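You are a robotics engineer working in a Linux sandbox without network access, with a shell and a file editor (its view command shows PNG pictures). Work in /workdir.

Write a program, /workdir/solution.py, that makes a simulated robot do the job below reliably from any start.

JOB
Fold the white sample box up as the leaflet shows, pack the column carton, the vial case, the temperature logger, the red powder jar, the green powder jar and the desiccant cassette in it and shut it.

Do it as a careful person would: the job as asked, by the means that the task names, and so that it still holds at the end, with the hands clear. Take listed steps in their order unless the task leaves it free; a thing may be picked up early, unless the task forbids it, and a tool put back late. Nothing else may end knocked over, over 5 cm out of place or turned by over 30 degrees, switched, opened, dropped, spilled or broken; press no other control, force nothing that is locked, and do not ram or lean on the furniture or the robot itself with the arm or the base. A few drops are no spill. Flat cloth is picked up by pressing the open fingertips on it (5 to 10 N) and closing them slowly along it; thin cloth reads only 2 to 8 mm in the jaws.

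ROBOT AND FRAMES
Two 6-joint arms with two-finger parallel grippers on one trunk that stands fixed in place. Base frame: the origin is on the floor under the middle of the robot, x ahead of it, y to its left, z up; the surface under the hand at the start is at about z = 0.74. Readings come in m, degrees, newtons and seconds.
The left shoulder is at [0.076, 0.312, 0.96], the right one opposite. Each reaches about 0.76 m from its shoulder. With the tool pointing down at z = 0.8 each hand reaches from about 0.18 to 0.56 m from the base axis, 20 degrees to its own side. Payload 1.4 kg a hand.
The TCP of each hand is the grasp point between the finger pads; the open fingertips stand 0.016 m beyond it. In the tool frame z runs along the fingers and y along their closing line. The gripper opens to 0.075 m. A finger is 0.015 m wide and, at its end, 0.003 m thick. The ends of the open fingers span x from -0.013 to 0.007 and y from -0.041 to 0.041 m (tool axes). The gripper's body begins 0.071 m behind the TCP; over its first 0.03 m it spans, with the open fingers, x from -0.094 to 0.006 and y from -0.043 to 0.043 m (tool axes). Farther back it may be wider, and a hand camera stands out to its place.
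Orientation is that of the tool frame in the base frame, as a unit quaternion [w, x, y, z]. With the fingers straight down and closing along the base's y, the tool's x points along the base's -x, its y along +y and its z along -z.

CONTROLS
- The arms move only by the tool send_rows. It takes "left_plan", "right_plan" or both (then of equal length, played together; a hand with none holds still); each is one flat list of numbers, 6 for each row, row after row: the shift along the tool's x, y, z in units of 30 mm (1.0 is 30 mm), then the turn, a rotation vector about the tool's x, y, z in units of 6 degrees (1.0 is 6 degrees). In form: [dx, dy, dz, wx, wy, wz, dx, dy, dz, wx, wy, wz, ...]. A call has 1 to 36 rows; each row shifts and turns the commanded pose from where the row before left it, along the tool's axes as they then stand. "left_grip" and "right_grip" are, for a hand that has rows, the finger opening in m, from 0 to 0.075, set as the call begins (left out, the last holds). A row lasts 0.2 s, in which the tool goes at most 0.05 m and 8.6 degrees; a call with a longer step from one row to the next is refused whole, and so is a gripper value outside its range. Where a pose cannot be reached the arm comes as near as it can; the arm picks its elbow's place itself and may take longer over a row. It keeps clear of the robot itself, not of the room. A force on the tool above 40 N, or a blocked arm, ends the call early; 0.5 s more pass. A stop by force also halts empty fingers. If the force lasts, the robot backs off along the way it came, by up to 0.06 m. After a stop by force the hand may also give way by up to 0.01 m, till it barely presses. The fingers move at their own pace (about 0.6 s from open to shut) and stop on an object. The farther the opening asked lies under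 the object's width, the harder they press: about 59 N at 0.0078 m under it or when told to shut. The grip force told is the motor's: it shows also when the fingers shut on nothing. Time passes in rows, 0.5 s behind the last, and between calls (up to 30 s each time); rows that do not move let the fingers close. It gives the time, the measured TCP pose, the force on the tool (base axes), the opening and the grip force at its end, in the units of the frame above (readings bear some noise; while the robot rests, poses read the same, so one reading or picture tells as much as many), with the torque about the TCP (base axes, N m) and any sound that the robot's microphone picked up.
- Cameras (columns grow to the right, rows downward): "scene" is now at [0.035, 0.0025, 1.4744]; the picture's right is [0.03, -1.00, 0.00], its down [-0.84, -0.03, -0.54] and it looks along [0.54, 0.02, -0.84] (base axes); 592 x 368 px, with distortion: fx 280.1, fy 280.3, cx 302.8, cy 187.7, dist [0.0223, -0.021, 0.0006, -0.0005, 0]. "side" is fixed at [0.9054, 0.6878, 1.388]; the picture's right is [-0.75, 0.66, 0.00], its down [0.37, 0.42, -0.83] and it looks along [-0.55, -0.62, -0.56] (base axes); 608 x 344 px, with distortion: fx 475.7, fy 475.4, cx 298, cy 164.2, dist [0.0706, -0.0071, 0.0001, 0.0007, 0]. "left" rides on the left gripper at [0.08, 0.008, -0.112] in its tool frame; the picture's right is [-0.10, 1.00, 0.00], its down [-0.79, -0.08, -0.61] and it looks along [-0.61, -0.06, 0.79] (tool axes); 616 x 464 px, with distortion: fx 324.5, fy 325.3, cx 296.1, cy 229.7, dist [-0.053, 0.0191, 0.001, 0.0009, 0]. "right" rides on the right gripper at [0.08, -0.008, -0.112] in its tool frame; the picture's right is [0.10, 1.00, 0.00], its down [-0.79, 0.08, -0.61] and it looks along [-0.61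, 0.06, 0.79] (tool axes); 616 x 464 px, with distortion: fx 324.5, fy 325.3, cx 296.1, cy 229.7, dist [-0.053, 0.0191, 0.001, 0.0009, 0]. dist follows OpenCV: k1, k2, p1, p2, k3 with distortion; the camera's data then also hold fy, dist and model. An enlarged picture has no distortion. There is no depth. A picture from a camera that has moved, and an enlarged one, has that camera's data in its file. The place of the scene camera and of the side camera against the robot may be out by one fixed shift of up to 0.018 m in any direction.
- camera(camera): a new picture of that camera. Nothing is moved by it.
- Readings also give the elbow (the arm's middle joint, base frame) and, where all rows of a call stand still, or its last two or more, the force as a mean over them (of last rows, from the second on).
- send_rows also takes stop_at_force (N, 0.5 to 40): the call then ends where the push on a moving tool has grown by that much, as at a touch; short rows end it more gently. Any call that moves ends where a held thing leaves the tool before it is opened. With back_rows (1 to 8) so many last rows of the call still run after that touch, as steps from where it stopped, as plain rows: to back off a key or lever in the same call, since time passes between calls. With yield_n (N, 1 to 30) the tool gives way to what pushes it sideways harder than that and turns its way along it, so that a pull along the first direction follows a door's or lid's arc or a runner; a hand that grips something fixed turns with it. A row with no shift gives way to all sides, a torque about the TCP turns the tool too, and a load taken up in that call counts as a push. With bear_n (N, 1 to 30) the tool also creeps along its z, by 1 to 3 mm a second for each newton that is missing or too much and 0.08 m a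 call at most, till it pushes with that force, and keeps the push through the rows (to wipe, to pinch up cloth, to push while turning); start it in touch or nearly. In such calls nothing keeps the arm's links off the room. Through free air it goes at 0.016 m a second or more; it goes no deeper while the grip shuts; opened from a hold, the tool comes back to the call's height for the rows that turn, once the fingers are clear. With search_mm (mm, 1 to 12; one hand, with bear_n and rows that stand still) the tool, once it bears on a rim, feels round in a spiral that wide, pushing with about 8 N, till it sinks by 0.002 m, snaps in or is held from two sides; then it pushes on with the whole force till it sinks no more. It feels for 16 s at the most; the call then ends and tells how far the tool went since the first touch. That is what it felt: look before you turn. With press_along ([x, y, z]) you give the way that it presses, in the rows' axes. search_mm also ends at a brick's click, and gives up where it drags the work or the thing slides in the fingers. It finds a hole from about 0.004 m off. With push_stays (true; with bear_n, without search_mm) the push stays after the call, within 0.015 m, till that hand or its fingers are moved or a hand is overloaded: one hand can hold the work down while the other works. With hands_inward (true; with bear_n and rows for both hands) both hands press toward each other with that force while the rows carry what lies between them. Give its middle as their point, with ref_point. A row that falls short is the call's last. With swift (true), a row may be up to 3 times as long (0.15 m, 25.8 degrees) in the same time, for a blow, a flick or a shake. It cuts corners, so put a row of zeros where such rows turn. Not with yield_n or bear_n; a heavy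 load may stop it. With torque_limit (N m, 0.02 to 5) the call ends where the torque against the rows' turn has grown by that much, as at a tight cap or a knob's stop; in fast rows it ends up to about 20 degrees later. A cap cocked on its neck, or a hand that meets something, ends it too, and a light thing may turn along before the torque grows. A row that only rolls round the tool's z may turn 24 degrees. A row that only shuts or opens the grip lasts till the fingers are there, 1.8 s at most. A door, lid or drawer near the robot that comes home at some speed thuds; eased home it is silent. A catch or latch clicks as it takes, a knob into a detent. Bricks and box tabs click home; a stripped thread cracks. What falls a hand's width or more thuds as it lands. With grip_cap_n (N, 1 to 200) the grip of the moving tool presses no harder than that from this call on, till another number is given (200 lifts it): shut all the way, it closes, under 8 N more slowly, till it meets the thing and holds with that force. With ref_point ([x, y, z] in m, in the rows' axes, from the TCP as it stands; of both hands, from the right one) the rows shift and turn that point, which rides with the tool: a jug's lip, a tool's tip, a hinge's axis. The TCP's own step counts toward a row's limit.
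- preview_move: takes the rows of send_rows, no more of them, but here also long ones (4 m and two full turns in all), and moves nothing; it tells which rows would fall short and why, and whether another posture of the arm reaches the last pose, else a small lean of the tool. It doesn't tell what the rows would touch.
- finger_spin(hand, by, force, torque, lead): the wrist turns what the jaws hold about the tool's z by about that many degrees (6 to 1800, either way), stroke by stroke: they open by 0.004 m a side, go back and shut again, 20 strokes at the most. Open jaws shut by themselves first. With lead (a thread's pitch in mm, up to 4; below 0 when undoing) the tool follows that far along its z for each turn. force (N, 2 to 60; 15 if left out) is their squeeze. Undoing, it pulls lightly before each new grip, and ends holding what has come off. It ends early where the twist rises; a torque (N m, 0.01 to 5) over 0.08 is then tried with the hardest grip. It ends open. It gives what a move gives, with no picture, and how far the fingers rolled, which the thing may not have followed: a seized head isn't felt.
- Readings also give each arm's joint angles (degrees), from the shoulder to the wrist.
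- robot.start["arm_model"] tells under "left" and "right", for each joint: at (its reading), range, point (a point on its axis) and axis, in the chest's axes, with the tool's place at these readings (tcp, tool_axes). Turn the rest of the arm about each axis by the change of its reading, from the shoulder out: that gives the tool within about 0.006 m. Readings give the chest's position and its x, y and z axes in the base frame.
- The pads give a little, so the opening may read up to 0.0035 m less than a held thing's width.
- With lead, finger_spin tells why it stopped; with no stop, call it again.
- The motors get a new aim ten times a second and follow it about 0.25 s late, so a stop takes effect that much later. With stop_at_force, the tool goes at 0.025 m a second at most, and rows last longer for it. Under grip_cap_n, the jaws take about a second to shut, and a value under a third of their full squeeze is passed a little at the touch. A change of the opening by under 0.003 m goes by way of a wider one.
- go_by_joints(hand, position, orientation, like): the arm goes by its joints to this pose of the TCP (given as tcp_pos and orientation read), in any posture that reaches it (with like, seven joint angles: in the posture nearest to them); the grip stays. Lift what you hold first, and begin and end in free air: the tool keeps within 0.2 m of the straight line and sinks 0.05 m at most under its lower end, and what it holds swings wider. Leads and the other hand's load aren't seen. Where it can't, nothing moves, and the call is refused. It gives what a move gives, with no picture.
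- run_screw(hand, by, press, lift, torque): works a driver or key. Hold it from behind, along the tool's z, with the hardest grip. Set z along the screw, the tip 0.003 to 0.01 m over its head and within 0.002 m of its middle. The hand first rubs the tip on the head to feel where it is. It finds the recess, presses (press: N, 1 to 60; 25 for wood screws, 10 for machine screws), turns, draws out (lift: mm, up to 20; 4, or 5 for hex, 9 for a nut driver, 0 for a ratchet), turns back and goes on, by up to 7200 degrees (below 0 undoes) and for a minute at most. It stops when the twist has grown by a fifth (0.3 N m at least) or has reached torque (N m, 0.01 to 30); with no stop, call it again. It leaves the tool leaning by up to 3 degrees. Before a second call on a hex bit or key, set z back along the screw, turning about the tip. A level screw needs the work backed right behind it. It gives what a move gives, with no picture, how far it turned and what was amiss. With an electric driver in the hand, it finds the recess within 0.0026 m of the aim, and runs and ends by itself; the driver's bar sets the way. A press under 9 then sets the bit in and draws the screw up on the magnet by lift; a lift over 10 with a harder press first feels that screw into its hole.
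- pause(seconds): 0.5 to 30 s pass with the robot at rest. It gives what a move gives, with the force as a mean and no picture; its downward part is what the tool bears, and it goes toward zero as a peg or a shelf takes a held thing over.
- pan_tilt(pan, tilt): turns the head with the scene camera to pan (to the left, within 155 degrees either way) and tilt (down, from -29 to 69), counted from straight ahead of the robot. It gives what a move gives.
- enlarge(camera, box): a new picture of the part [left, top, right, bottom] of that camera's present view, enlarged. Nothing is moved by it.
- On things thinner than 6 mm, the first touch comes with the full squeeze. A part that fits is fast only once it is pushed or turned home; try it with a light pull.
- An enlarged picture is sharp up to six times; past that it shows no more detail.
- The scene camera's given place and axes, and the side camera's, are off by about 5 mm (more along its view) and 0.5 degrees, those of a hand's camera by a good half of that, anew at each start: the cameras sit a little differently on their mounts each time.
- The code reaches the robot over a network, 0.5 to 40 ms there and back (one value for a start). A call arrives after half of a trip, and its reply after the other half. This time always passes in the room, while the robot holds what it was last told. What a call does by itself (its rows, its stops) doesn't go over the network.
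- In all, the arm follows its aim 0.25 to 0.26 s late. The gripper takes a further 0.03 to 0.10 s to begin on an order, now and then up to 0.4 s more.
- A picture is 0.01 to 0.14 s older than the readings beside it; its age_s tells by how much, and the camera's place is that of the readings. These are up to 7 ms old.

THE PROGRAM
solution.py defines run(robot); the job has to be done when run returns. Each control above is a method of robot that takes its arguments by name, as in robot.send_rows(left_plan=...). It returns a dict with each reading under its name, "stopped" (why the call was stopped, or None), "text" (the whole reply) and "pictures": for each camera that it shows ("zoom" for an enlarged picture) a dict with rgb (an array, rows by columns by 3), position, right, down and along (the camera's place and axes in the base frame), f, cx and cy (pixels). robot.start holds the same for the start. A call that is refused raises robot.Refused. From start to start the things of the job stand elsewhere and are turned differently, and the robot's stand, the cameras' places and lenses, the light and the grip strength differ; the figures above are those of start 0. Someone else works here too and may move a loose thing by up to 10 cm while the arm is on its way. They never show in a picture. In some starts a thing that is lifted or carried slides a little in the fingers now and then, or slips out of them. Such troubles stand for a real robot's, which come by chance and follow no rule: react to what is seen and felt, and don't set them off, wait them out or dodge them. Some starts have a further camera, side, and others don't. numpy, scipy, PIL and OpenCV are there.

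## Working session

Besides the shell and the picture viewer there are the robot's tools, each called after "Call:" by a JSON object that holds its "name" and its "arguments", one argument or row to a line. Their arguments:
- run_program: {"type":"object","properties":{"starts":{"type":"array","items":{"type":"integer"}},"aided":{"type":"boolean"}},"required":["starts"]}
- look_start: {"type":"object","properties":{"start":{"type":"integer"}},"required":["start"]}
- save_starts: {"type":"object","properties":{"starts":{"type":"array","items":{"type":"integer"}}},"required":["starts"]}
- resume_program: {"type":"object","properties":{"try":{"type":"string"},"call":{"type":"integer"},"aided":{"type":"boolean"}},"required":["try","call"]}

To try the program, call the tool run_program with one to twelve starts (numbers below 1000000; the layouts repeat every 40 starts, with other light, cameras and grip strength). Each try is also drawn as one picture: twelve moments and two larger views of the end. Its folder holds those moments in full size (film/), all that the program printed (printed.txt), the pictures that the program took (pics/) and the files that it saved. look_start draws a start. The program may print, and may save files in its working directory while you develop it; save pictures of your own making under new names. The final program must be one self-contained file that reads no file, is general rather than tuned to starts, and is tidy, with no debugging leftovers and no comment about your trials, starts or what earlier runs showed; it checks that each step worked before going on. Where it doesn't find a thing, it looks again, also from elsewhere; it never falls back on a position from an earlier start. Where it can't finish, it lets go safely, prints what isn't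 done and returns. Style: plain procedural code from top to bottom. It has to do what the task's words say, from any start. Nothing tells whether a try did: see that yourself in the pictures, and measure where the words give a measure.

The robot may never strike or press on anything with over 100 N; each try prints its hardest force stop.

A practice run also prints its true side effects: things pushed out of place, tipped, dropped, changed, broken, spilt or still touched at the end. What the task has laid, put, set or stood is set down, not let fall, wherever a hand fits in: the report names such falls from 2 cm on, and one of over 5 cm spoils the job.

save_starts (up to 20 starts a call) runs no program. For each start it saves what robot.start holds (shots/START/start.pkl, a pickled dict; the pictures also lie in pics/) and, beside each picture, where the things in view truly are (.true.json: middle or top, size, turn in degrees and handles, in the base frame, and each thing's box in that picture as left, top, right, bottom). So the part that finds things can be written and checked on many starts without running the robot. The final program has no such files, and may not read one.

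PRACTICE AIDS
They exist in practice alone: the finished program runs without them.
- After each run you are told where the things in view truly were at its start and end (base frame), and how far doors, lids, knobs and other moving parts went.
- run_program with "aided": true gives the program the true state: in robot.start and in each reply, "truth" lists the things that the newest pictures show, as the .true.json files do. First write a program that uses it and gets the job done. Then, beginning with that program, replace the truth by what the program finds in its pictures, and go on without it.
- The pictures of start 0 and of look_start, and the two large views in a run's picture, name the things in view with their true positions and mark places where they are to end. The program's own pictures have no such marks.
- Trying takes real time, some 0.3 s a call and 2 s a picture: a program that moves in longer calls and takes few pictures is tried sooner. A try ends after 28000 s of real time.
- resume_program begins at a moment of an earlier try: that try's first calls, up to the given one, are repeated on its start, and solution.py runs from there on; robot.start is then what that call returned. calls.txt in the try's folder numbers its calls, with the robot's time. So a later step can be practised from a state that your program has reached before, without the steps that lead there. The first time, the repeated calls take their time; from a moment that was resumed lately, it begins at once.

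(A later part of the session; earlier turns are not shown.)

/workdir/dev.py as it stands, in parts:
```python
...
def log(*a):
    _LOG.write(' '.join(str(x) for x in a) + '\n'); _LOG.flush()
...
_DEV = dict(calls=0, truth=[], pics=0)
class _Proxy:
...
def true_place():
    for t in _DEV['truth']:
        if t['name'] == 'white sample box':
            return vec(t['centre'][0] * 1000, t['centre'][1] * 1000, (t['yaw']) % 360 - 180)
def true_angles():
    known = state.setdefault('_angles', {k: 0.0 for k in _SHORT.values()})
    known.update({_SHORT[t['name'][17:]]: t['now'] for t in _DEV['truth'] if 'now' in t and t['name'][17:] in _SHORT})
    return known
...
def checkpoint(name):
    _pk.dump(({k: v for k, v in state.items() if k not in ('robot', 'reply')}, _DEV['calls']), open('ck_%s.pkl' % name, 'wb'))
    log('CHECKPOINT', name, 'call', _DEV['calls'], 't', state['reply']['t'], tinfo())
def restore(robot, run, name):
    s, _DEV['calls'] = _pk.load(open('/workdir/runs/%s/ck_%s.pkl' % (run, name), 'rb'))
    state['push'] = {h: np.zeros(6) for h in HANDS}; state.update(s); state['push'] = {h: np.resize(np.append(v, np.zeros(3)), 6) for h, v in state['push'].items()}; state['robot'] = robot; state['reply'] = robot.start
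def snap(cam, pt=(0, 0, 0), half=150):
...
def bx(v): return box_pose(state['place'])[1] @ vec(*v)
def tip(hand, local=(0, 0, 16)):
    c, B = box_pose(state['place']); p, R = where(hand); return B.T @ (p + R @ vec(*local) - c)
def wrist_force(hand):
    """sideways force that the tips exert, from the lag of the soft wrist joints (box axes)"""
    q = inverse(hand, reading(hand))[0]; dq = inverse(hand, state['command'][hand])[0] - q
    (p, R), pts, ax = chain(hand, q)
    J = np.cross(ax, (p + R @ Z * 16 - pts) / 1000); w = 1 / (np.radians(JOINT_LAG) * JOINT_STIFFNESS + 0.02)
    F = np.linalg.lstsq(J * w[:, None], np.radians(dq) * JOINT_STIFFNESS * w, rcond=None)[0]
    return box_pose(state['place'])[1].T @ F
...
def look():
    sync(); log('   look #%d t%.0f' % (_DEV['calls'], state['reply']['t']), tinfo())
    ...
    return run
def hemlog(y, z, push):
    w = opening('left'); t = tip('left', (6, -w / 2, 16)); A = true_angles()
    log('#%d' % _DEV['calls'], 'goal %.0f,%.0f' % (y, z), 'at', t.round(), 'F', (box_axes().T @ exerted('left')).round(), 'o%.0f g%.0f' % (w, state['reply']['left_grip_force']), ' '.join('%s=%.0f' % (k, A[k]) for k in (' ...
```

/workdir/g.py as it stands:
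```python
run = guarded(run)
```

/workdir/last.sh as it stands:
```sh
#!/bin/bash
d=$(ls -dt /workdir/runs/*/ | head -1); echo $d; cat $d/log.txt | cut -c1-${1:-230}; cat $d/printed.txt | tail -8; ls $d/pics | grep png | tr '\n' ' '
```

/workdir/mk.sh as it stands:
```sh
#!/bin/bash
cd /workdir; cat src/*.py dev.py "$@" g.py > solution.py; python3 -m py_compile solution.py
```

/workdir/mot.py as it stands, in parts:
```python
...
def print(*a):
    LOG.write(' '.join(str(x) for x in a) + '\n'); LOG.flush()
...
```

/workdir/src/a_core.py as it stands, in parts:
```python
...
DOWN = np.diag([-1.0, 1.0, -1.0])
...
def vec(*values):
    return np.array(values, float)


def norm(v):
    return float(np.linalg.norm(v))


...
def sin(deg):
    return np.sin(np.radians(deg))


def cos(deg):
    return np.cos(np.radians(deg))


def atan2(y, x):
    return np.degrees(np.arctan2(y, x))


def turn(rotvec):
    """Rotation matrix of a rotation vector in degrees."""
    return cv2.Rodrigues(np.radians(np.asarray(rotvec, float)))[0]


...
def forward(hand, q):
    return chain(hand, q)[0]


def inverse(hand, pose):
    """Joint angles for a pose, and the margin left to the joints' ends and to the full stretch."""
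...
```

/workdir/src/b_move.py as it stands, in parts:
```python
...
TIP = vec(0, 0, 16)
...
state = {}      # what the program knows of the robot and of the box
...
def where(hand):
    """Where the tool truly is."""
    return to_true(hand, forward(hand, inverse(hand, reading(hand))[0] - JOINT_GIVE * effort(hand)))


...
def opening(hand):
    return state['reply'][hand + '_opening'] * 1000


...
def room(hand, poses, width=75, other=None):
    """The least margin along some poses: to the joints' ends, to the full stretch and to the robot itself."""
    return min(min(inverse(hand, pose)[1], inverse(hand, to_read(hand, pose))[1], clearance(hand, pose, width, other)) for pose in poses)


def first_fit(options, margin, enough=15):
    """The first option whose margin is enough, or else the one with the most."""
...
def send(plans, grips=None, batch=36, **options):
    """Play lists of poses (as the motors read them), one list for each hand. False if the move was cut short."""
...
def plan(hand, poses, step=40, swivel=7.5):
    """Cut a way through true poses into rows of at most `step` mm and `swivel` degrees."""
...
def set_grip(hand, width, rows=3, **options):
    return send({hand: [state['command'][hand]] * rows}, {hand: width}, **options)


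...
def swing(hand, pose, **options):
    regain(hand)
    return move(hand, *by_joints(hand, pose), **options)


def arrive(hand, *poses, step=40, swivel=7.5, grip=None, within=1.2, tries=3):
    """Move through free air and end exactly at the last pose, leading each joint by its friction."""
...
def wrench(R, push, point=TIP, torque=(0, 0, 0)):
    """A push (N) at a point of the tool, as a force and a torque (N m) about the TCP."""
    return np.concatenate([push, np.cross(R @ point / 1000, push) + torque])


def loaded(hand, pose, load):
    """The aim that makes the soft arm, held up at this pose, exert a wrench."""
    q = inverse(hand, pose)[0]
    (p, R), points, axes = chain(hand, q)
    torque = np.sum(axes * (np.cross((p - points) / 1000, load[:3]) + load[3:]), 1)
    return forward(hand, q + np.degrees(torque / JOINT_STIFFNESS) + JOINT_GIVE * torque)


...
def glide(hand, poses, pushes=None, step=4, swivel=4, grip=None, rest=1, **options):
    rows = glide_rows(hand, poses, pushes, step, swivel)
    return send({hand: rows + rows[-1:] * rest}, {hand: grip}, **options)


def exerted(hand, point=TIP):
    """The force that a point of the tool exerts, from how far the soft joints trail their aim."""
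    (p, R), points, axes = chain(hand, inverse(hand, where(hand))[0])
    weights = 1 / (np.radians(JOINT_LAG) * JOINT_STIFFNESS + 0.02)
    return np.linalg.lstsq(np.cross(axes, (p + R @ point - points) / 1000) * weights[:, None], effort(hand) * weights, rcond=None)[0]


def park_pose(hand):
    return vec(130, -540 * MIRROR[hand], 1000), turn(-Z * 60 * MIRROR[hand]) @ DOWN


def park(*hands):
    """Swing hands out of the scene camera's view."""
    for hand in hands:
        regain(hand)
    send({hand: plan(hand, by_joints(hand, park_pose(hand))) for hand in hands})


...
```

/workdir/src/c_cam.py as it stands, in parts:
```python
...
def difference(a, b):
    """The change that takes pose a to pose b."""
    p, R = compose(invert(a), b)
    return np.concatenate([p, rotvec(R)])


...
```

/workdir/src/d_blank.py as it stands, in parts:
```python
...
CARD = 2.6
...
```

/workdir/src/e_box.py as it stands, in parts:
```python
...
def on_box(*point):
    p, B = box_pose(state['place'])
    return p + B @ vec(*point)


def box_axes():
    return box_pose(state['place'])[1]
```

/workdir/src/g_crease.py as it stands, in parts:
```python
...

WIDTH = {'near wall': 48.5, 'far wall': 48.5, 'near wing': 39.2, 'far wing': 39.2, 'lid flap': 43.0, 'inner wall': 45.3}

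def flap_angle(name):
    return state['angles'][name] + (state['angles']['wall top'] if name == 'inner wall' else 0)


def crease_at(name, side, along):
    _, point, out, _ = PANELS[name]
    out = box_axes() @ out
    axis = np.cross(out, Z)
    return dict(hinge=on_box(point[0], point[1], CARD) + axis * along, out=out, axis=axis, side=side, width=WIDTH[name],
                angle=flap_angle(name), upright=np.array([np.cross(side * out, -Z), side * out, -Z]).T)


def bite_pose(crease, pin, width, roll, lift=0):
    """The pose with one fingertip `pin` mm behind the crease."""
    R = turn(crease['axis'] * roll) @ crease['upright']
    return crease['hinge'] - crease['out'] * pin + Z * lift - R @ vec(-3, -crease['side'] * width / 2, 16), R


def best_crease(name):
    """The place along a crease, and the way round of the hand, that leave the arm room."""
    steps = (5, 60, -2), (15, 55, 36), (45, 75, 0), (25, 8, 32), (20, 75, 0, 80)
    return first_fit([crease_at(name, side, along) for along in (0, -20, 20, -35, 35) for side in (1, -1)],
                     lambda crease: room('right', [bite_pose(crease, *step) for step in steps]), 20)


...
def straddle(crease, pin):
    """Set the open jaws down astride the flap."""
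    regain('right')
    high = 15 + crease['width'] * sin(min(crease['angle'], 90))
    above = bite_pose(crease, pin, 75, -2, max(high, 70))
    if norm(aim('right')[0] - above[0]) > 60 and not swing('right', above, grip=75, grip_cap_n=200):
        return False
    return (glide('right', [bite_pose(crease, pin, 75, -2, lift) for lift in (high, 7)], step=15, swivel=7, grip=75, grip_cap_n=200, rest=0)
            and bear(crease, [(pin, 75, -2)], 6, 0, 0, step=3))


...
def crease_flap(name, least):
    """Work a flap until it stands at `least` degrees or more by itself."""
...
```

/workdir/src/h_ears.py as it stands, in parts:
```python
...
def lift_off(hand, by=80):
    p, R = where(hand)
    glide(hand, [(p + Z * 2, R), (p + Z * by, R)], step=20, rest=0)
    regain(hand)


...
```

Call:
{"name": "resume_program", "arguments": {
  "try": "037_start17",
  "call": 220,
  "aided": true
}}

```text
start 17: the program ran to its end; ended at 473 s after 34 calls; force stops 0; side effects: none; picture: runs/038_start17/film.png
truly, at the start (base frame, m): white sample box middle [0.433, -0.177, 0.741], turned 175.0 degrees; column carton middle [0.537, 0.143, 0.754], turned -93.0 degrees; white sample box inside top [0.433, -0.178, 0.743], turned 175.0 degrees; vial case middle [0.471, 0.191, 0.754], turned -102.0 degrees; temperature logger middle [0.462, 0.098, 0.752], turned -16.0 degrees; red powder jar middle [0.4, 0.206, 0.754], turned -96.0 degrees; green powder jar middle [0.39, 0.107, 0.754], turned -96.0 degrees; desiccant cassette middle [0.338, 0.162, 0.753], turned -101.0 degrees; steel sample tray middle [0.437, 0.152, 0.746], turned -96.0 degrees; white sample box right front ear middle [0.317, -0.054, 0.741], turned to -0.0 degrees (shut 90.0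, open 0.0); white sample box right side middle [0.307, -0.166, 0.741], turned to 0.0 degrees (shut 90.0, open 0.0); white sample box inner wall middle [0.446, -0.012, 0.741], turned to -0.0 degrees (shut 90.0, open 0.0); white sample box wall top middle [0.444, -0.039, 0.741], turned to -0.0 degrees (shut 90.0, open 0.0); white sample box front wall middle [0.442, -0.066, 0.741], turned to -0.0 degrees (shut 90.0, open 0.0); white sample box right back ear middle [0.299, -0.276, 0.741], turned to 0.0 degrees (shut 90.0, open 0.0); white sample box back wall middle [0.424, -0.287, 0.741], turned to -0.0 degrees (shut 90.0, open 0.0)
truly, at the end (base frame, m): white sample box middle [0.445, -0.081, 0.741], turned 175.0 degrees; column carton middle [0.537, 0.143, 0.754], turned -93.0 degrees; white sample box inside top [0.445, -0.083, 0.743], turned 175.0 degrees; vial case middle [0.471, 0.191, 0.754], turned -102.0 degrees; temperature logger middle [0.462, 0.098, 0.752], turned -16.0 degrees; red powder jar middle [0.4, 0.206, 0.754], turned -96.0 degrees; green powder jar middle [0.39, 0.107, 0.754], turned -96.0 degrees; desiccant cassette middle [0.338, 0.162, 0.753], turned -101.0 degrees; white sample box right lid wing middle [0.312, -0.29, 0.742], turned to 0.1 degrees (shut 90.0, open 0.0); folded teal scrub top middle [0.468, 0.636, 0.769], turned -89.0 degrees; white sample box lid flap middle [0.419, -0.397, 0.742], turned to 0.0 degrees (shut 90.0, open 0.0); folded teal scrub top middle [0.485, 0.641, 0.749], turned -91.0 degrees
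truly, parts that move: white sample box right front ear turns from 90 (shut) to 0 (open) degrees: -0 at the start, -0 to 168.6 on the way, 161.3 at the end; white sample box right side turns from 90 (shut) to 0 (open) degrees: 0 at the start, 0 to 80.6 on the way, 62.5 at the end; white sample box inner wall turns from 90 (shut) to 0 (open) degrees: -0 at the start, -0 to 108.1 on the way, 108.1 at the end; white sample box wall top turns from 90 (shut) to 0 (open) degrees: -0 at the start, -0 to 33.1 on the way, 29.6 at the end; white sample box front wall turns from 90 (shut) to 0 (open) degrees: -0 at the start, -0 to 109.4 on the way, 96 at the end; white sample box right back ear turns from 90 (shut) to 0 (open) degrees: 0 at the start, 0 to 79 on the way, 78.8 at the end; white sample box back wall turns from 90 (shut) to 0 (open) degrees: -0 at the start, -0.1 to 0.1 on the way, 0 at the end; white sample box left front ear turns from 90 (shut) to 0 (open) degrees: 0.2 at the start, 0.2 to 161.1 on the way, 161 at the end
```

```bash
cd /workdir; ./last.sh 190
```

```text
/workdir/runs/038_start17/
   look #220 t417 nS=80 fS=72 nFE=78 fFE=68 nBE~79 fBE=70 T=2 I=31 box [ 387. -195.    0.]
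#222 hold r tip [  5.  -28.8   1.5] lag [16.2 13.7 45.6] [ 5.1 -1.8 -1.4] F [  1.7   2.7 -22.2] o 0.0 g 6 | nS=80 fS=72 nFE=78 fFE=68 nBE=79 fBE=70 T~2 I~31 box [ 387. -194.    0.]
leans [ 0.   1.1  2.1  3.2  4.3  5.3  6.4  7.5  8.5  9.6 10.7 11.7 12.8 13.9 16.  16. ] [46, 47, 48, 50, 51, 53, 61, 64, 60, 58, 57, 53, 46, 34, 22, 27]
#226 goal 170,5 at [ -6. 171.   8.] F [-0. -2. -2.] o0 g30 F=0 T=2 I=31 nS=80 fS=72 nFE=78 fFE=68 [ 0.  0. -0.]
#227 goal 152,5 at [ -7. 148.  14.] F [ 0. -5. -3.] o0 g30 F=6 T=6 I=45 nS=80 fS=72 nFE=78 fFE=68 [ 0.  0. -0.]
#228 goal 152,5 at [ -7. 149.  10.] F [-0. -5. -3.] o0 g30 F=4 T=6 I=45 nS=80 fS=72 nFE=78 fFE=68 [ 0.  0. -0.]
#229 goal 148,19 at [ -8. 146.  21.] F [-0. -6. -1.] o0 g30 F=14 T=6 I=39 nS=80 fS=72 nFE=78 fFE=68 [ 0.  0. -0.]
#230 goal 142,34 at [ -9. 146.  26.] F [-1. -5. -1.] o0 g29 F=16 T=6 I=39 nS=80 fS=72 nFE=78 fFE=68 [ 0.  0. -0.]
#231 goal 142,34 at [-10. 146.  27.] F [-1. -5.  1.] o0 g29 F=17 T=6 I=39 nS=80 fS=72 nFE=78 fFE=68 [ 0.  0. -0.]
#232 goal 132,48 at [-11. 137.  41.] F [-1. -6. -1.] o0 g30 F=31 T=6 I=39 nS=80 fS=72 nFE=78 fFE=68 [0. 0. 1.]
#233 goal 132,48 at [-12. 133.  45.] F [-1. -6. -0.] o0 g29 F=37 T=6 I=39 nS=80 fS=72 nFE=78 fFE=68 [0. 0. 1.]
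#234 goal 119,58 at [-18. 116.  54.] F [-1. -6. -2.] o0 g30 F=57 T=6 I=37 nS=80 fS=72 nFE=81 fFE=74 [0. 0. 1.]
#235 goal 119,58 at [-17. 116.  54.] F [-0. -4. -2.] o0 g30 F=57 T=5 I=36 nS=80 fS=72 nFE=81 fFE=74 [0. 0. 1.]
#236 goal 103,64 at [-17. 104.  60.] F [-0. -4. -2.] o0 g29 F=70 T=5 I=36 nS=80 fS=72 nFE=84 fFE=81 [0. 0. 1.]
#237 goal 103,64 at [-16. 105.  60.] F [ 0. -2. -1.] o0 g30 F=70 T=4 I=36 nS=80 fS=72 nFE=84 fFE=81 [0. 0. 1.]
#238 goal 87,66 at [-17.  93.  62.] F [ 0. -3. -3.] o0 g30 F=81 T=4 I=35 nS=80 fS=72 nFE=87 fFE=86 [0. 0. 1.]
#239 goal 87,66 at [-17.  91.  62.] F [ 1. -4. -3.] o0 g30 F=84 T=4 I=35 nS=80 fS=72 nFE=88 fFE=87 [0. 0. 1.]
#240 goal 69,79 at [-18.  79.  62.] F [ 0. -5. -6.] o0 g30 F=95 T=5 I=35 nS=80 fS=72 nFE=112 fFE=102 [0. 0. 1.]
#241 goal 69,79 at [-18.  78.  63.] F [-0. -5. -3.] o0 g29 F=95 T=5 I=35 nS=80 fS=72 nFE=116 fFE=103 [ 0. -1.  1.]
#242 goal 61,73 at [-17.  73.  63.] F [ 0. -4. -7.] o20 g0 F=97 T=8 I=43 nS=80 fS=72 nFE=127 fFE=108 [ 0. -1.  1.]
#243 goal 61,73 at [-18.  73.  63.] F [ 0. -5. -6.] o20 g0 F=97 T=8 I=43 nS=80 fS=72 nFE=125 fFE=108 [ 0. -1.  1.]
#244 goal 54,64 at [-17.  68.  62.] F [  1.  -4. -12.] o44 g0 F=98 T=10 I=50 nS=80 fS=72 nFE=133 fFE=115 [ 0. -1.  1.]
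#245 goal 54,64 at [-17.  65.  60.] F [  1.  -5. -12.] o44 g0 F=100 T=13 I=53 nS=80 fS=72 nFE=140 fFE=124 [ 0. -1.  1.]
#246 goal 51,53 at [-17.  61.  56.] F [  1.  -5. -16.] o42 g0 F=104 T=15 I=56 nS=80 fS=69 nFE=149 fFE=124 [ 0. -1.  1.]
#247 goal 51,53 at [-17.  58.  54.] F [  2.  -6. -17.] o42 g0 F=107 T=19 I=59 nS=80 fS=68 nFE=154 fFE=124 [ 0. -1.  1.]
#248 goal 52,41 at [-11.  44.  31.] F [  1.  -3. -11.] o38 g3 F=109 T=33 I=86 nS=80 fS=62 nFE=168 fFE=124 [ 0. -1.  1.]
#249 goal 52,41 at [-8. 47. 24.] F [-1.  1. -4.] o38 g2 F=109 T=32 I=98 nS=80 fS=62 nFE=169 fFE=124 [ 0. -1.  1.]
  #250 STOP row 4 (left hand): the held thing left the tool; the comman of 4
   look #251 t466 nS=62 fS=62 nFE=161 fFE=161 nBE~79 fBE=70 F=96 T=30 I=108 box [ 387. -195.    0.]
CHECKPOINT front call 251 t 466.5 nS=62 fS=62 nFE=161 fFE=161 nBE~79 fBE=70 F=96 T=30 I=108 box [ 387. -195.    0.]
305_zoom.png 
```

View /workdir/runs/038_start17/film.png

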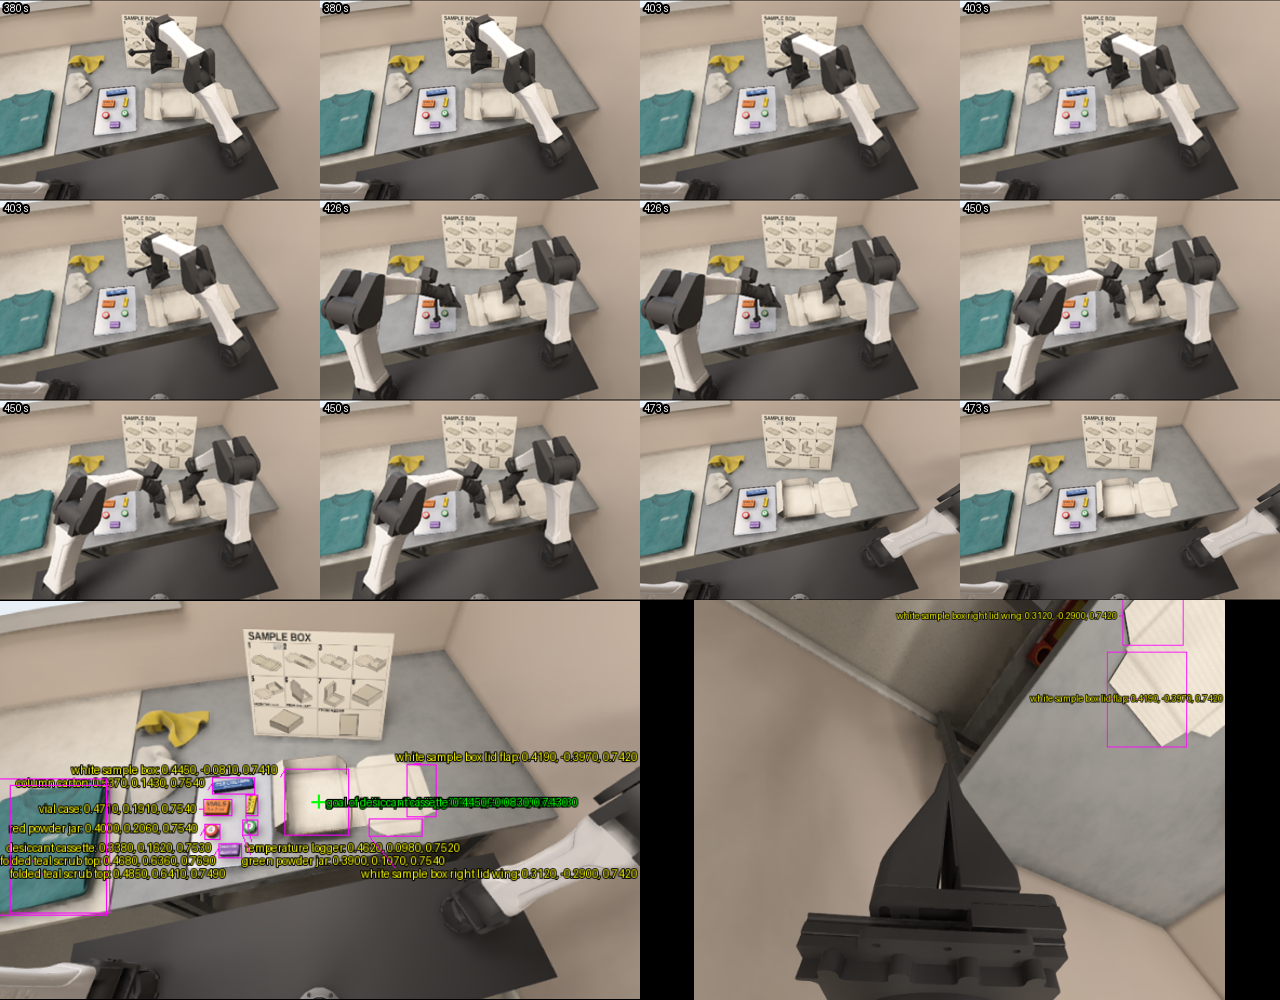

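```bash
cd /workdir
python3 - <<'E'
s=open('src/g_crease.py').read()
s=s.replace("'inner wall': 45.3}","'inner wall': 45.3, 'front wall': 56.3}")
s=s.replace("""    return dict(hinge=on_box(point[0], point[1], CARD) + axis * along, out=out, axis=axis, side=side, width=WIDTH[name],
""","""    return dict(name=name, hinge=on_box(point[0], point[1], CARD) + axis * along, out=out, axis=axis, side=side, width=WIDTH[name],
""")
s=s.replace("""    high = 15 + crease['width'] * sin(min(crease['angle'], 90))
    above = bite_pose(crease, pin, 75, -2, max(high, 70))
""","""    high, first = 15 + crease['width'] * sin(min(crease['angle'], 90)), pin
    if crease['name'] == 'front wall':
        high, first = high + 48, pin - 5 - max(48 * cos(crease['angle'] + flap_angle('inner wall')), 0)
    above = bite_pose(crease, first, 75, -2, max(high, 70))
""")
s=s.replace("""    return (glide('right', [bite_pose(crease, pin, 75, -2, lift) for lift in (high, 7)], step=15""","""    way = [bite_pose(crease, first, 75, -2, high), bite_pose(crease, first, 75, -2, max(high - 30, 12)), bite_pose(crease, pin, 75, -2, 7)]
    return (glide('right', way, step=15""")
s=s.replace("""    return first_fit([crease_at(name, side, along) for along in (0, -20, 20, -35, 35) for side in (1, -1)],""",
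"""    shifts = (25, 10, 0) if name in ('inner wall', 'front wall') else (0, -20, 20, -35, 35)
    return first_fit([crease_at(name, side, along * side) for along in shifts for side in (1, -1)],""")
open('src/g_crease.py','w').write(s)
E
cat > t.py <<'E'
exec(open('src/a_core.py').read())
out=Y; axis=np.cross(out,Z)
for side in (1,-1):
    R=np.array([np.cross(side * out, -Z), side * out, -Z]).T
    print(side,'tool x',R[:,0],'shift',axis*25*side)
E
python3 t.py
```

```text
1 tool x [-1.  0.  0.] shift [25.  0.  0.]
-1 tool x [1. 0. 0.] shift [-25.  -0.  -0.]
```

```bash
cd /workdir; sed -i 's/crease_at(name, side, along \* side)/crease_at(name, side, -along * side)/' src/g_crease.py
cat > e21.py <<'E'
def run(robot):
    robot = _Proxy(robot); restore(robot, '037_start17', 'ears'); look()
    crease_flap('inner wall', 68); checkpoint('inner')
    crease_flap('front wall', 25); checkpoint('front')
E
./mk.sh e21.py
```

```text
(no output)
```

Call:
{"name": "resume_program", "arguments": {
  "try": "037_start17",
  "call": 220,
  "aided": true
}}

```text
start 17: the program ran to its end; ended at 463 s after 27 calls; force stops 0; side effects: none; picture: runs/039_start17/film.png
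truly, at the start (base frame, m): white sample box middle [0.433, -0.177, 0.741], turned 175.0 degrees; column carton middle [0.537, 0.143, 0.754], turned -93.0 degrees; white sample box inside top [0.433, -0.178, 0.743], turned 175.0 degrees; vial case middle [0.471, 0.191, 0.754], turned -102.0 degrees; temperature logger middle [0.462, 0.098, 0.752], turned -16.0 degrees; red powder jar middle [0.4, 0.206, 0.754], turned -96.0 degrees; green powder jar middle [0.39, 0.107, 0.754], turned -96.0 degrees; desiccant cassette middle [0.338, 0.162, 0.753], turned -101.0 degrees; steel sample tray middle [0.437, 0.152, 0.746], turned -96.0 degrees; white sample box right front ear middle [0.317, -0.054, 0.741], turned to -0.0 degrees (shut 90.0, open 0.0); white sample box right side middle [0.307, -0.166, 0.741], turned to 0.0 degrees (shut 90.0, open 0.0); white sample box inner wall middle [0.446, -0.012, 0.741], turned to -0.0 degrees (shut 90.0, open 0.0); white sample box wall top middle [0.444, -0.039, 0.741], turned to -0.0 degrees (shut 90.0, open 0.0); white sample box front wall middle [0.442, -0.066, 0.741], turned to -0.0 degrees (shut 90.0, open 0.0); white sample box right back ear middle [0.299, -0.276, 0.741], turned to 0.0 degrees (shut 90.0, open 0.0); white sample box back wall middle [0.424, -0.287, 0.741], turned to -0.0 degrees (shut 90.0, open 0.0)
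truly, at the end (base frame, m): white sample box middle [0.387, -0.2, 0.741], turned -179.0 degrees; column carton middle [0.537, 0.143, 0.754], turned -93.0 degrees; white sample box inside top [0.387, -0.202, 0.743], turned -179.0 degrees; vial case middle [0.471, 0.191, 0.754], turned -102.0 degrees; temperature logger middle [0.462, 0.098, 0.752], turned -16.0 degrees; red powder jar middle [0.4, 0.206, 0.754], turned -96.0 degrees; green powder jar middle [0.39, 0.107, 0.754], turned -96.0 degrees; desiccant cassette middle [0.338, 0.162, 0.753], turned -101.0 degrees; white sample box inner wall middle [0.386, -0.069, 0.789], turned to 71.7 degrees (shut 90.0, open 0.0); white sample box wall top middle [0.386, -0.067, 0.764], turned to 3.9 degrees (shut 90.0, open 0.0); white sample box right front ear middle [0.309, -0.112, 0.771], turned to 78.6 degrees (shut 90.0, open 0.0); white sample box front wall middle [0.386, -0.092, 0.752], turned to 25.9 degrees (shut 90.0, open 0.0); white sample box left front ear middle [0.472, -0.105, 0.774], turned to 67.6 degrees (shut 90.0, open 0.0); white sample box right side middle [0.281, -0.201, 0.765], turned to 79.1 degrees (shut 90.0, open 0.0); white sample box left side middle [0.498, -0.199, 0.764], turned to 68.3 degrees (shut 90.0, open 0.0); white sample box right back ear middle [0.308, -0.289, 0.77], turned to 78.7 degrees (shut 90.0, open 0.0)
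truly, parts that move: white sample box right front ear turns from 90 (shut) to 0 (open) degrees: -0 at the start, -0 to 79.7 on the way, 78.6 at the end; white sample box right side turns from 90 (shut) to 0 (open) degrees: 0 at the start, 0 to 80.4 on the way, 79.1 at the end; white sample box inner wall turns from 90 (shut) to 0 (open) degrees: -0 at the start, -0 to 143.1 on the way, 71.7 at the end; white sample box wall top turns from 90 (shut) to 0 (open) degrees: -0 at the start, -0 to 14 on the way, 3.9 at the end; white sample box front wall turns from 90 (shut) to 0 (open) degrees: -0 at the start, -0.1 to 53.4 on the way, 25.9 at the end; white sample box right back ear turns from 90 (shut) to 0 (open) degrees: 0 at the start, 0 to 78.8 on the way, 78.7 at the end; white sample box back wall turns from 90 (shut) to 0 (open) degrees: -0 at the start, -0 to -0 on the way, -0 at the end; white sample box left front ear turns from 90 (shut) to 0 (open) degrees: 67.8 at the start, 67.4 to 78.3 on the way, 67.6 at the end
```

```bash
cd /workdir; ./last.sh 150
```

```text
/workdir/runs/039_start17/
   look #220 t417 nS=80 fS=72 nFE=78 fFE=68 nBE~79 fBE=70 T=2 I=31 box [ 387. -195.    0.]
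#220 -- inner wall d65 o25 r1 N-3 f1 g0 lag10  b-1
#226 roll d32 o31 r13 N17 f23 g8 lag78 T=14 I=90 b1
#227 roll d33 o16 r31 N22 f24 g11 lag98 fFE=78 T=10 I=143 b1
#228 open d32 o74 r31 N11 f10 g0 lag29 I=71 b0
   look #229 t432 nS=80 fS=72 nFE=78 fFE=68 nBE~79 fBE~70 T=3 I=71 box [ 387. -194.    0.]
CHECKPOINT inner call 229 t 432.1 nS=80 fS=72 nFE=78 fFE=68 nBE~79 fBE~70 T=3 I=71 box [ 387. -194.    0.]
#229 -- front wall d-28 o75 r0 N0 f3 g0 lag2  b-1
#234 firm d5 o53 r-3 N25 f27 g15 lag75 I=84 b-6
#235 roll d7 o52 r15 N17 f25 g13 lag86 F=18 T=8 I=85 b-6
#236 roll d7 o52 r34 N21 f28 g12 lag101 F=36 T=8 I=88 b-6
#237 open d3 o74 r35 N10 f11 g0 lag28 F=13 I=75 b-6
   look #238 t448 nS=80 fS=72 nFE=78 fFE=68 nBE=79 fBE~70 F=13 T=4 I=72 box [ 387. -199.    0.]
#238 -- front wall d2 o75 r0 N-0 f1 g0 lag3  b-1
#243 roll d17 o65 r15 N16 f23 g9 lag74 F=35 b-1
#244 roll d15 o59 r30 N17 f23 g8 lag84 fS=69 fFE=73 F=53 b-1
#245 draw d13 o56 r32 N20 f28 g10 lag96 fS=68 fFE=72 F=53 b-2
#246 open d9 o74 r34 N12 f12 g0 lag26 fS=68 F=28 b-2
   look #247 t463 nS=79 fS=68 nFE=79 fFE=68 nBE=79 fBE~70 F=26 T=4 I=72 box [ 387. -200.    1.]
CHECKPOINT front call 247 t 462.7 nS=79 fS=68 nFE=79 fFE=68 nBE=79 fBE~70 F=26 T=4 I=72 box [ 387. -200.    1.]ls: cannot access '/workdir/runs/039_start17//pics': No such file or directory
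```

```bash
cd /workdir
cat > src/i_front.py <<'E'


# ---------------------------------------------------------------- the front wall and its hem

def hem_pose(angle, radius, roll, width, lean):
    """The left jaws astride the front wall at `angle`, the outer fingertip on its outside, `radius` mm from the crease."""
    R = box_axes() @ turn(-X * roll) @ turn(-Y * lean) @ DOWN
    point = on_box(-15, 86.6 + radius * cos(angle) + 1.5 * sin(angle), CARD / 2 + radius * sin(angle) - 1.5 * cos(angle))
    return point - R @ vec(6, width / 2, 16), R


def hem_steps(start):
    """(wall angle, radius, roll, opening) for raising the front wall and pinching its hem shut."""
    steps = [(max(start - 14, 10), 40, 45, 75)] + [(angle, 36, roll, 75) for angle, roll in ((40, 45), (55, 45), (70, 42), (83, 34))]
    return steps + [(85, 33, 30, 54), (86, 31, 24, 44), (87, 28, 17, 34), (88, 24, 10, 24), (89, 21, 4, 15), (90, 19, 0, 9)]


def hold_bottom():
    R = box_axes() @ turn(X * 18) @ DOWN
    on = on_box(10, -30, CARD) - R @ TIP, R
    return (swing('right', (on[0] + Z * 100, R), grip=0, grip_cap_n=20)
            and glide('right', [(on[0] + Z * 8, R), on, on], [np.zeros(3), np.zeros(3), -Z * 21 + box_axes() @ Y * 2], step=12))


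def roll_front():
    steps = hem_steps(state['angles']['front wall'])
    if not hold_bottom():
        return
    leans = [first_fit(range(0, 41, 4), lambda lean: room('left', [hem_pose(*step, lean)], step[3]), 20) for step in steps]
    leans = np.linspace(leans[0], max(leans), len(steps)).clip(np.maximum.accumulate(leans))
    log('leans', leans, [round(room('left', [hem_pose(*step, lean)], step[3])) for step, lean in zip(steps, leans)])
    p, R = hem_pose(*steps[0], leans[0])
    back = box_axes() @ Y * 45
    if not (swing('left', (p + back + Z * 90, R), grip=75, grip_cap_n=40) and arrive('left', (p + back + Z * 20, R), (p + back * 0.4, R), (p, R), step=15)):
        return
    hemlog(steps[0])
    learnt = np.zeros(3)
    for step, lean in zip(steps[1:], leans[1:]):
        angle, _, _, width = step
        pose, finger = hem_pose(*step, lean), vec(6, width / 2, 16)
        push = box_axes() @ vec(0, -sin(angle), cos(angle)) * (4.5 if width > 70 else 2)
        for _ in range(2):
            if not glide('left', [pose], wrench(pose[1], push + learnt, finger), step=5, grip=width):
                return
            miss = difference(pose, where('left'))[:3]
            learnt = learnt + 0.6 * (exerted('left', finger) - push - learnt)
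            learnt *= min(1, 7 / norm(learnt))
            hemlog(step)
            if norm(miss) < 5:
                break
    set_grip('left', 0, rows=6, grip_cap_n=55); hemlog(step)
    snap('side', (0, 60, 30), 130)
E
cat >> dev.py <<'E'
def hemlog(step):
    w = opening('left'); t = tip('left', (6, w / 2, 16)); A = true_angles(); R = box_axes().T @ where('left')[1]
    log('#%d' % _DEV['calls'], step, 'a%.0f r%.0f roll%.0f' % (atan2(t[2], t[1] - 88), np.hypot(t[2], t[1] - 88), atan2(-R[1, 2], -R[2, 2])), 'F', (box_axes().T @ exerted('left')).round(), 'o%.0f g%.0f' % (w, state['reply']['left_grip_force']), ' '.join('%s=%.0f' % (k, A[k]) for k in ('F', 'T', 'I', 'nS', 'fS', 'nFE', 'fFE')), (true_place() - state['place']).round() if true_place() is not None else '')
E
cat > e21.py <<'E'
def run(robot):
    robot = _Proxy(robot); restore(robot, '039_start17', 'front'); look()
    roll_front(); checkpoint('pinched')
    p, R = where('left')
    glide('left', [(p, R), (p, R), (p, R)], grip=40, step=12); hemlog('open')
    lift_off('left', 100); lift_off('right'); look(); checkpoint('released')
    park('left', 'right'); snap('scene', (0, -30, 20), 170)
E
./mk.sh e21.py
```

```text
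(no output)
```

Call:
{"name": "resume_program", "arguments": {
  "try": "039_start17",
  "call": 247,
  "aided": true
}}

```text
start 17: the program ran to its end; ended at 518 s after 32 calls; force stops 0; side effects: none; picture: runs/040_start17/film.png
truly, at the start (base frame, m): white sample box middle [0.433, -0.177, 0.741], turned 175.0 degrees; column carton middle [0.537, 0.143, 0.754], turned -93.0 degrees; white sample box inside top [0.433, -0.178, 0.743], turned 175.0 degrees; vial case middle [0.471, 0.191, 0.754], turned -102.0 degrees; temperature logger middle [0.462, 0.098, 0.752], turned -16.0 degrees; red powder jar middle [0.4, 0.206, 0.754], turned -96.0 degrees; green powder jar middle [0.39, 0.107, 0.754], turned -96.0 degrees; desiccant cassette middle [0.338, 0.162, 0.753], turned -101.0 degrees; steel sample tray middle [0.437, 0.152, 0.746], turned -96.0 degrees; white sample box right front ear middle [0.317, -0.054, 0.741], turned to -0.0 degrees (shut 90.0, open 0.0); white sample box right side middle [0.307, -0.166, 0.741], turned to 0.0 degrees (shut 90.0, open 0.0); white sample box inner wall middle [0.446, -0.012, 0.741], turned to -0.0 degrees (shut 90.0, open 0.0); white sample box wall top middle [0.444, -0.039, 0.741], turned to -0.0 degrees (shut 90.0, open 0.0); white sample box front wall middle [0.442, -0.066, 0.741], turned to -0.0 degrees (shut 90.0, open 0.0); white sample box right back ear middle [0.299, -0.276, 0.741], turned to 0.0 degrees (shut 90.0, open 0.0); white sample box back wall middle [0.424, -0.287, 0.741], turned to -0.0 degrees (shut 90.0, open 0.0)
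truly, at the end (base frame, m): white sample box middle [0.385, -0.205, 0.741], turned 180.0 degrees; column carton middle [0.537, 0.143, 0.754], turned -93.0 degrees; white sample box inside top [0.385, -0.207, 0.743], turned 180.0 degrees; vial case middle [0.471, 0.191, 0.754], turned -102.0 degrees; temperature logger middle [0.462, 0.098, 0.752], turned -16.0 degrees; red powder jar middle [0.4, 0.206, 0.754], turned -96.0 degrees; green powder jar middle [0.39, 0.107, 0.754], turned -96.0 degrees; desiccant cassette middle [0.338, 0.162, 0.753], turned -101.0 degrees; white sample box right lid wing middle [0.268, -0.424, 0.742], turned to 0.1 degrees (shut 90.0, open 0.0); white sample box lid flap middle [0.383, -0.523, 0.742], turned to 0.0 degrees (shut 90.0, open 0.0); white sample box lid middle [0.384, -0.422, 0.741], turned to -0.0 degrees (shut 90.0, open 0.0); white sample box right back ear middle [0.303, -0.293, 0.771], turned to 78.6 degrees (shut 90.0, open 0.0); folded teal scrub top middle [0.468, 0.636, 0.769], turned -89.0 degrees; white sample box back wall middle [0.384, -0.316, 0.741], turned to 0.0 degrees (shut 90.0, open 0.0); folded teal scrub top middle [0.485, 0.641, 0.749], turned -91.0 degrees; white sample box right side middle [0.278, -0.204, 0.765], turned to 76.0 degrees (shut 90.0, open 0.0)
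truly, parts that move: white sample box right front ear turns from 90 (shut) to 0 (open) degrees: -0 at the start, -0 to 86.6 on the way, 78.5 at the end; white sample box right side turns from 90 (shut) to 0 (open) degrees: 0 at the start, 0 to 80.4 on the way, 76 at the end; white sample box inner wall turns from 90 (shut) to 0 (open) degrees: -0 at the start, -0 to 143.1 on the way, 51.1 at the end; white sample box wall top turns from 90 (shut) to 0 (open) degrees: -0 at the start, -1.2 to 14 on the way, 2.8 at the end; white sample box front wall turns from 90 (shut) to 0 (open) degrees: -0 at the start, -0.1 to 80.1 on the way, 41.2 at the end; white sample box right back ear turns from 90 (shut) to 0 (open) degrees: 0 at the start, 0 to 78.8 on the way, 78.6 at the end; white sample box back wall turns from 90 (shut) to 0 (open) degrees: -0 at the start, -0 to 0.2 on the way, 0 at the end; white sample box left front ear turns from 90 (shut) to 0 (open) degrees: 67.8 at the start, 67.4 to 85.1 on the way, 67.6 at the end
```

```bash
cd /workdir; ./last.sh 150
```

```text
/workdir/runs/040_start17/
   look #247 t463 nS=79 fS=68 nFE=79 fFE=68 nBE=79 fBE~70 F=26 T=4 I=72 box [ 387. -200.    1.]
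leans [ 0.   1.6  3.2  4.8  6.4  8.   9.6 11.2 12.8 14.4 16. ] [51, 53, 54, 57, 44, 59, 59, 54, 45, 35, 27]
#254 (11.899999999999999, 40, 45, 75) a9 r40 roll45 F [-1. -3. -2.] o75 g0 F=26 T=4 I=72 nS=79 fS=68 nFE=78 fFE=68 [ 0.  0. -0.]
#255 (40, 36, 45, 75) a49 r39 roll47 F [ 0. -5. -1.] o75 g0 F=45 T=4 I=72 nS=79 fS=68 nFE=78 fFE=68 [ 0.  0. -0.]
#256 (40, 36, 45, 75) a47 r37 roll46 F [-0. -5. -2.] o75 g0 F=44 T=4 I=72 nS=79 fS=68 nFE=78 fFE=68 [ 0.  0. -0.]
#257 (55, 36, 45, 75) a43 r32 roll45 F [-1. -5. -2.] o75 g0 F=41 T=4 I=72 nS=79 fS=68 nFE=78 fFE=68 [ 0.  0. -0.]
#258 (55, 36, 45, 75) a45 r32 roll45 F [-1. -4. -1.] o75 g0 F=42 T=4 I=72 nS=79 fS=68 nFE=78 fFE=68 [ 0.  0. -0.]
#259 (70, 36, 42, 75) a48 r29 roll41 F [-2. -4. -2.] o75 g0 F=44 T=4 I=71 nS=79 fS=68 nFE=78 fFE=68 [ 0.  0. -0.]
#260 (70, 36, 42, 75) a46 r28 roll40 F [-2. -3.  0.] o75 g0 F=44 T=4 I=71 nS=79 fS=68 nFE=78 fFE=68 [ 0.  0. -0.]
#261 (83, 36, 34, 75) a54 r28 roll32 F [-2. -4. -2.] o75 g0 F=52 T=4 I=71 nS=79 fS=68 nFE=79 fFE=71 [ 0.  0. -0.]
#262 (83, 36, 34, 75) a55 r28 roll32 F [-1. -5. -2.] o75 g1 F=52 T=4 I=71 nS=79 fS=68 nFE=79 fFE=71 [ 0.  0. -0.]
#263 (85, 33, 30, 54) a50 r29 roll27 F [-1. -3. -2.] o54 g1 F=52 T=4 I=71 nS=79 fS=68 nFE=79 fFE=71 [ 0.  0. -0.]
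#264 (85, 33, 30, 54) a53 r29 roll27 F [-0. -4. -2.] o54 g1 F=54 T=4 I=71 nS=79 fS=68 nFE=79 fFE=72 [ 0.  0. -0.]
#265 (86, 31, 24, 44) a53 r25 roll22 F [-0. -4. -2.] o44 g1 F=57 T=4 I=71 nS=79 fS=68 nFE=79 fFE=74 [ 0.  0. -0.]
#266 (86, 31, 24, 44) a61 r25 roll22 F [ 0. -4. -1.] o44 g1 F=61 T=4 I=71 nS=79 fS=68 nFE=81 fFE=76 [ 0.  0. -0.]
#267 (87, 28, 17, 34) a60 r25 roll16 F [ 0. -4. -2.] o41 g34 F=64 T=3 I=75 nS=79 fS=68 nFE=81 fFE=77 [ 0.  0. -0.]
#268 (87, 28, 17, 34) a59 r25 roll16 F [ 1. -4. -2.] o41 g34 F=64 T=3 I=75 nS=79 fS=68 nFE=82 fFE=77 [ 0.  0. -0.]
#269 (88, 24, 10, 24) a60 r25 roll10 F [ 1. -3. -2.] o40 g31 F=68 T=3 I=74 nS=79 fS=68 nFE=83 fFE=80 [ 0.  0. -0.]
#270 (88, 24, 10, 24) a60 r25 roll10 F [ 1. -3. -1.] o40 g31 F=69 T=3 I=74 nS=79 fS=68 nFE=83 fFE=80 [ 0.  0. -0.]
#271 (89, 21, 4, 15) a58 r26 roll5 F [ 1. -3. -1.] o39 g38 F=71 T=4 I=73 nS=79 fS=68 nFE=84 fFE=81 [ 0.  0. -0.]
#272 (89, 21, 4, 15) a74 r26 roll3 F [ 1. -3. -1.] o17 g18 F=80 T=-1 I=32 nS=79 fS=68 nFE=87 fFE=85 [ 0.  0. -0.]
  #273 STOP row 3 (left hand): the held thing left the tool; the comman of 3
CHECKPOINT pinched call 273 t 505.6 nS~79 fS~68 nFE=85 fFE=83 nBE=79 fBE=70 F=76 T=2 I=24 box [ 385. -202.    0.]
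#274 open a47 r35 roll1 F [-0.  0.  0.] o40 g1 F=55 T=2 I=47 nS=79 fS=66 nFE=79 fFE=72 [-2. -6. -1.]
   look #277 t512 nS~79 fS=66 nFE=78 fFE=68 nBE=79 fBE=70 F=41 T=3 I=51 box [ 385. -205.    0.]
CHECKPOINT released call 277 t 512.2 nS~79 fS=66 nFE=78 fFE=68 nBE=79 fBE=70 F=41 T=3 I=51 box [ 385. -205.    0.]
334_zoom.png 
```

```bash
cd /workdir
python3 - <<'E'
s=open('src/b_move.py').read()
a=s.index('def exerted'); b=s.index('def park_pose')
s=s[:a]+'''def steer(hand, pose, load, extra, within=4, tries=3, most=70, **options):
    """Go to a pose against a load that is only roughly known. `extra` gathers what the joints' aims must be led by besides."""
    goal = inverse(hand, pose)[0]
    for _ in range(tries):
        rows = plan(hand, [forward(hand, inverse(hand, loaded(hand, pose, load))[0] + extra)], step=8, swivel=3)
        state['push'][hand] = np.array(load)
        if not send({hand: rows + rows[-1:]}, {hand: options.pop('grip', None)}, **options):
            return False
        now = where(hand)
        extra += 0.8 * (goal - inverse(hand, now)[0])
        extra *= min(1, most / max(norm(forward(hand, goal + extra)[0] - pose[0]), 1))
        if norm(now[0] - pose[0]) < within:
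            break
    return True


'''+s[b:]
open('src/b_move.py','w').write(s)
s=open('src/i_front.py').read()
a=s.index('    learnt = np.zeros(3)'); b=s.index("    set_grip('left', 0, rows=6")
s=s[:a]+'''    extra = np.zeros(6)
    for step, lean in zip(steps[1:], leans[1:]):
        angle, _, _, width = step
        pose = hem_pose(*step, lean)
        push = box_axes() @ vec(0, -sin(angle), cos(angle)) * 6
        if not steer('left', pose, wrench(pose[1], push, vec(6, width / 2, 16)), extra, grip=width):
            return
        hemlog(step); log(extra)
'''+s[b:]
open('src/i_front.py','w').write(s)
s=open('dev.py').read()
s=s.replace("exerted('left')","bx(wrist_force('left'))")
a=s.index("def hemlog(y, z, push)"); b=s.index("def hemlog(step)")
s=s[:a]+s[b:]
open('dev.py','w').write(s)
E
./mk.sh e21.py
```

```text
(no output)
```

Call:
{"name": "resume_program", "arguments": {
  "try": "039_start17",
  "call": 247,
  "aided": true
}}

```text
start 17: the program ran to its end; ended at 524 s after 42 calls; force stops 0; side effects: spill cloth white was pushed out of place; sample box front is still touched; sample box roll is still touched; sample box inner is still touched; picture: runs/041_start17/film.png
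truly, at the start (base frame, m): white sample box middle [0.433, -0.177, 0.741], turned 175.0 degrees; column carton middle [0.537, 0.143, 0.754], turned -93.0 degrees; white sample box inside top [0.433, -0.178, 0.743], turned 175.0 degrees; vial case middle [0.471, 0.191, 0.754], turned -102.0 degrees; temperature logger middle [0.462, 0.098, 0.752], turned -16.0 degrees; red powder jar middle [0.4, 0.206, 0.754], turned -96.0 degrees; green powder jar middle [0.39, 0.107, 0.754], turned -96.0 degrees; desiccant cassette middle [0.338, 0.162, 0.753], turned -101.0 degrees; steel sample tray middle [0.437, 0.152, 0.746], turned -96.0 degrees; white sample box right front ear middle [0.317, -0.054, 0.741], turned to -0.0 degrees (shut 90.0, open 0.0); white sample box right side middle [0.307, -0.166, 0.741], turned to 0.0 degrees (shut 90.0, open 0.0); white sample box inner wall middle [0.446, -0.012, 0.741], turned to -0.0 degrees (shut 90.0, open 0.0); white sample box wall top middle [0.444, -0.039, 0.741], turned to -0.0 degrees (shut 90.0, open 0.0); white sample box front wall middle [0.442, -0.066, 0.741], turned to -0.0 degrees (shut 90.0, open 0.0); white sample box right back ear middle [0.299, -0.276, 0.741], turned to 0.0 degrees (shut 90.0, open 0.0); white sample box back wall middle [0.424, -0.287, 0.741], turned to -0.0 degrees (shut 90.0, open 0.0)
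truly, at the end (base frame, m): white sample box middle [0.175, 0.499, 0.895], turned -121.0 degrees; column carton middle [0.537, 0.143, 0.754], turned -93.0 degrees; white sample box inside top [0.177, 0.498, 0.895], turned -121.0 degrees; vial case middle [0.471, 0.191, 0.754], turned -102.0 degrees; temperature logger middle [0.462, 0.098, 0.752], turned -16.0 degrees; red powder jar middle [0.4, 0.206, 0.754], turned -96.0 degrees; green powder jar middle [0.39, 0.107, 0.754], turned -96.0 degrees; desiccant cassette middle [0.338, 0.162, 0.753], turned -101.0 degrees; white sample box inner wall middle [0.139, 0.552, 0.981], turned to 107.2 degrees (shut 90.0, open 0.0); white sample box front wall middle [0.118, 0.556, 0.957], turned to 56.7 degrees (shut 90.0, open 0.0); white sample box right front ear middle [0.093, 0.486, 0.981], turned to 81.6 degrees (shut 90.0, open 0.0); white sample box left front ear middle [0.17, 0.612, 0.935], turned to 82.2 degrees (shut 90.0, open 0.0); white sample box right side middle [0.135, 0.412, 0.946], turned to 80.5 degrees (shut 90.0, open 0.0); white sample box left side middle [0.24, 0.585, 0.883], turned to 79.2 degrees (shut 90.0, open 0.0); white sample box right back ear middle [0.211, 0.382, 0.902], turned to 78.6 degrees (shut 90.0, open 0.0); white sample box left back ear middle [0.293, 0.511, 0.852], turned to 69.9 degrees (shut 90.0, open 0.0)
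truly, parts that move: white sample box right front ear turns from 90 (shut) to 0 (open) degrees: -0 at the start, -0 to 113.9 on the way, 81.6 at the end; white sample box right side turns from 90 (shut) to 0 (open) degrees: 0 at the start, 0 to 80.5 on the way, 80.5 at the end; white sample box inner wall turns from 90 (shut) to 0 (open) degrees: -0 at the start, -0 to 107.2 on the way, 107.2 at the end; white sample box wall top turns from 90 (shut) to 0 (open) degrees: -0 at the start, -12.9 to 3.9 on the way, -1.3 at the end; white sample box front wall turns from 90 (shut) to 0 (open) degrees: -0 at the start, -0 to 94.9 on the way, 56.7 at the end; white sample box right back ear turns from 90 (shut) to 0 (open) degrees: 0 at the start, 0 to 78.7 on the way, 78.6 at the end; white sample box back wall turns from 90 (shut) to 0 (open) degrees: -0 at the start, -0 to 17.4 on the way, 11.8 at the end; white sample box left front ear turns from 90 (shut) to 0 (open) degrees: 67.6 at the start, 67.5 to 113.2 on the way, 82.2 at the end
```

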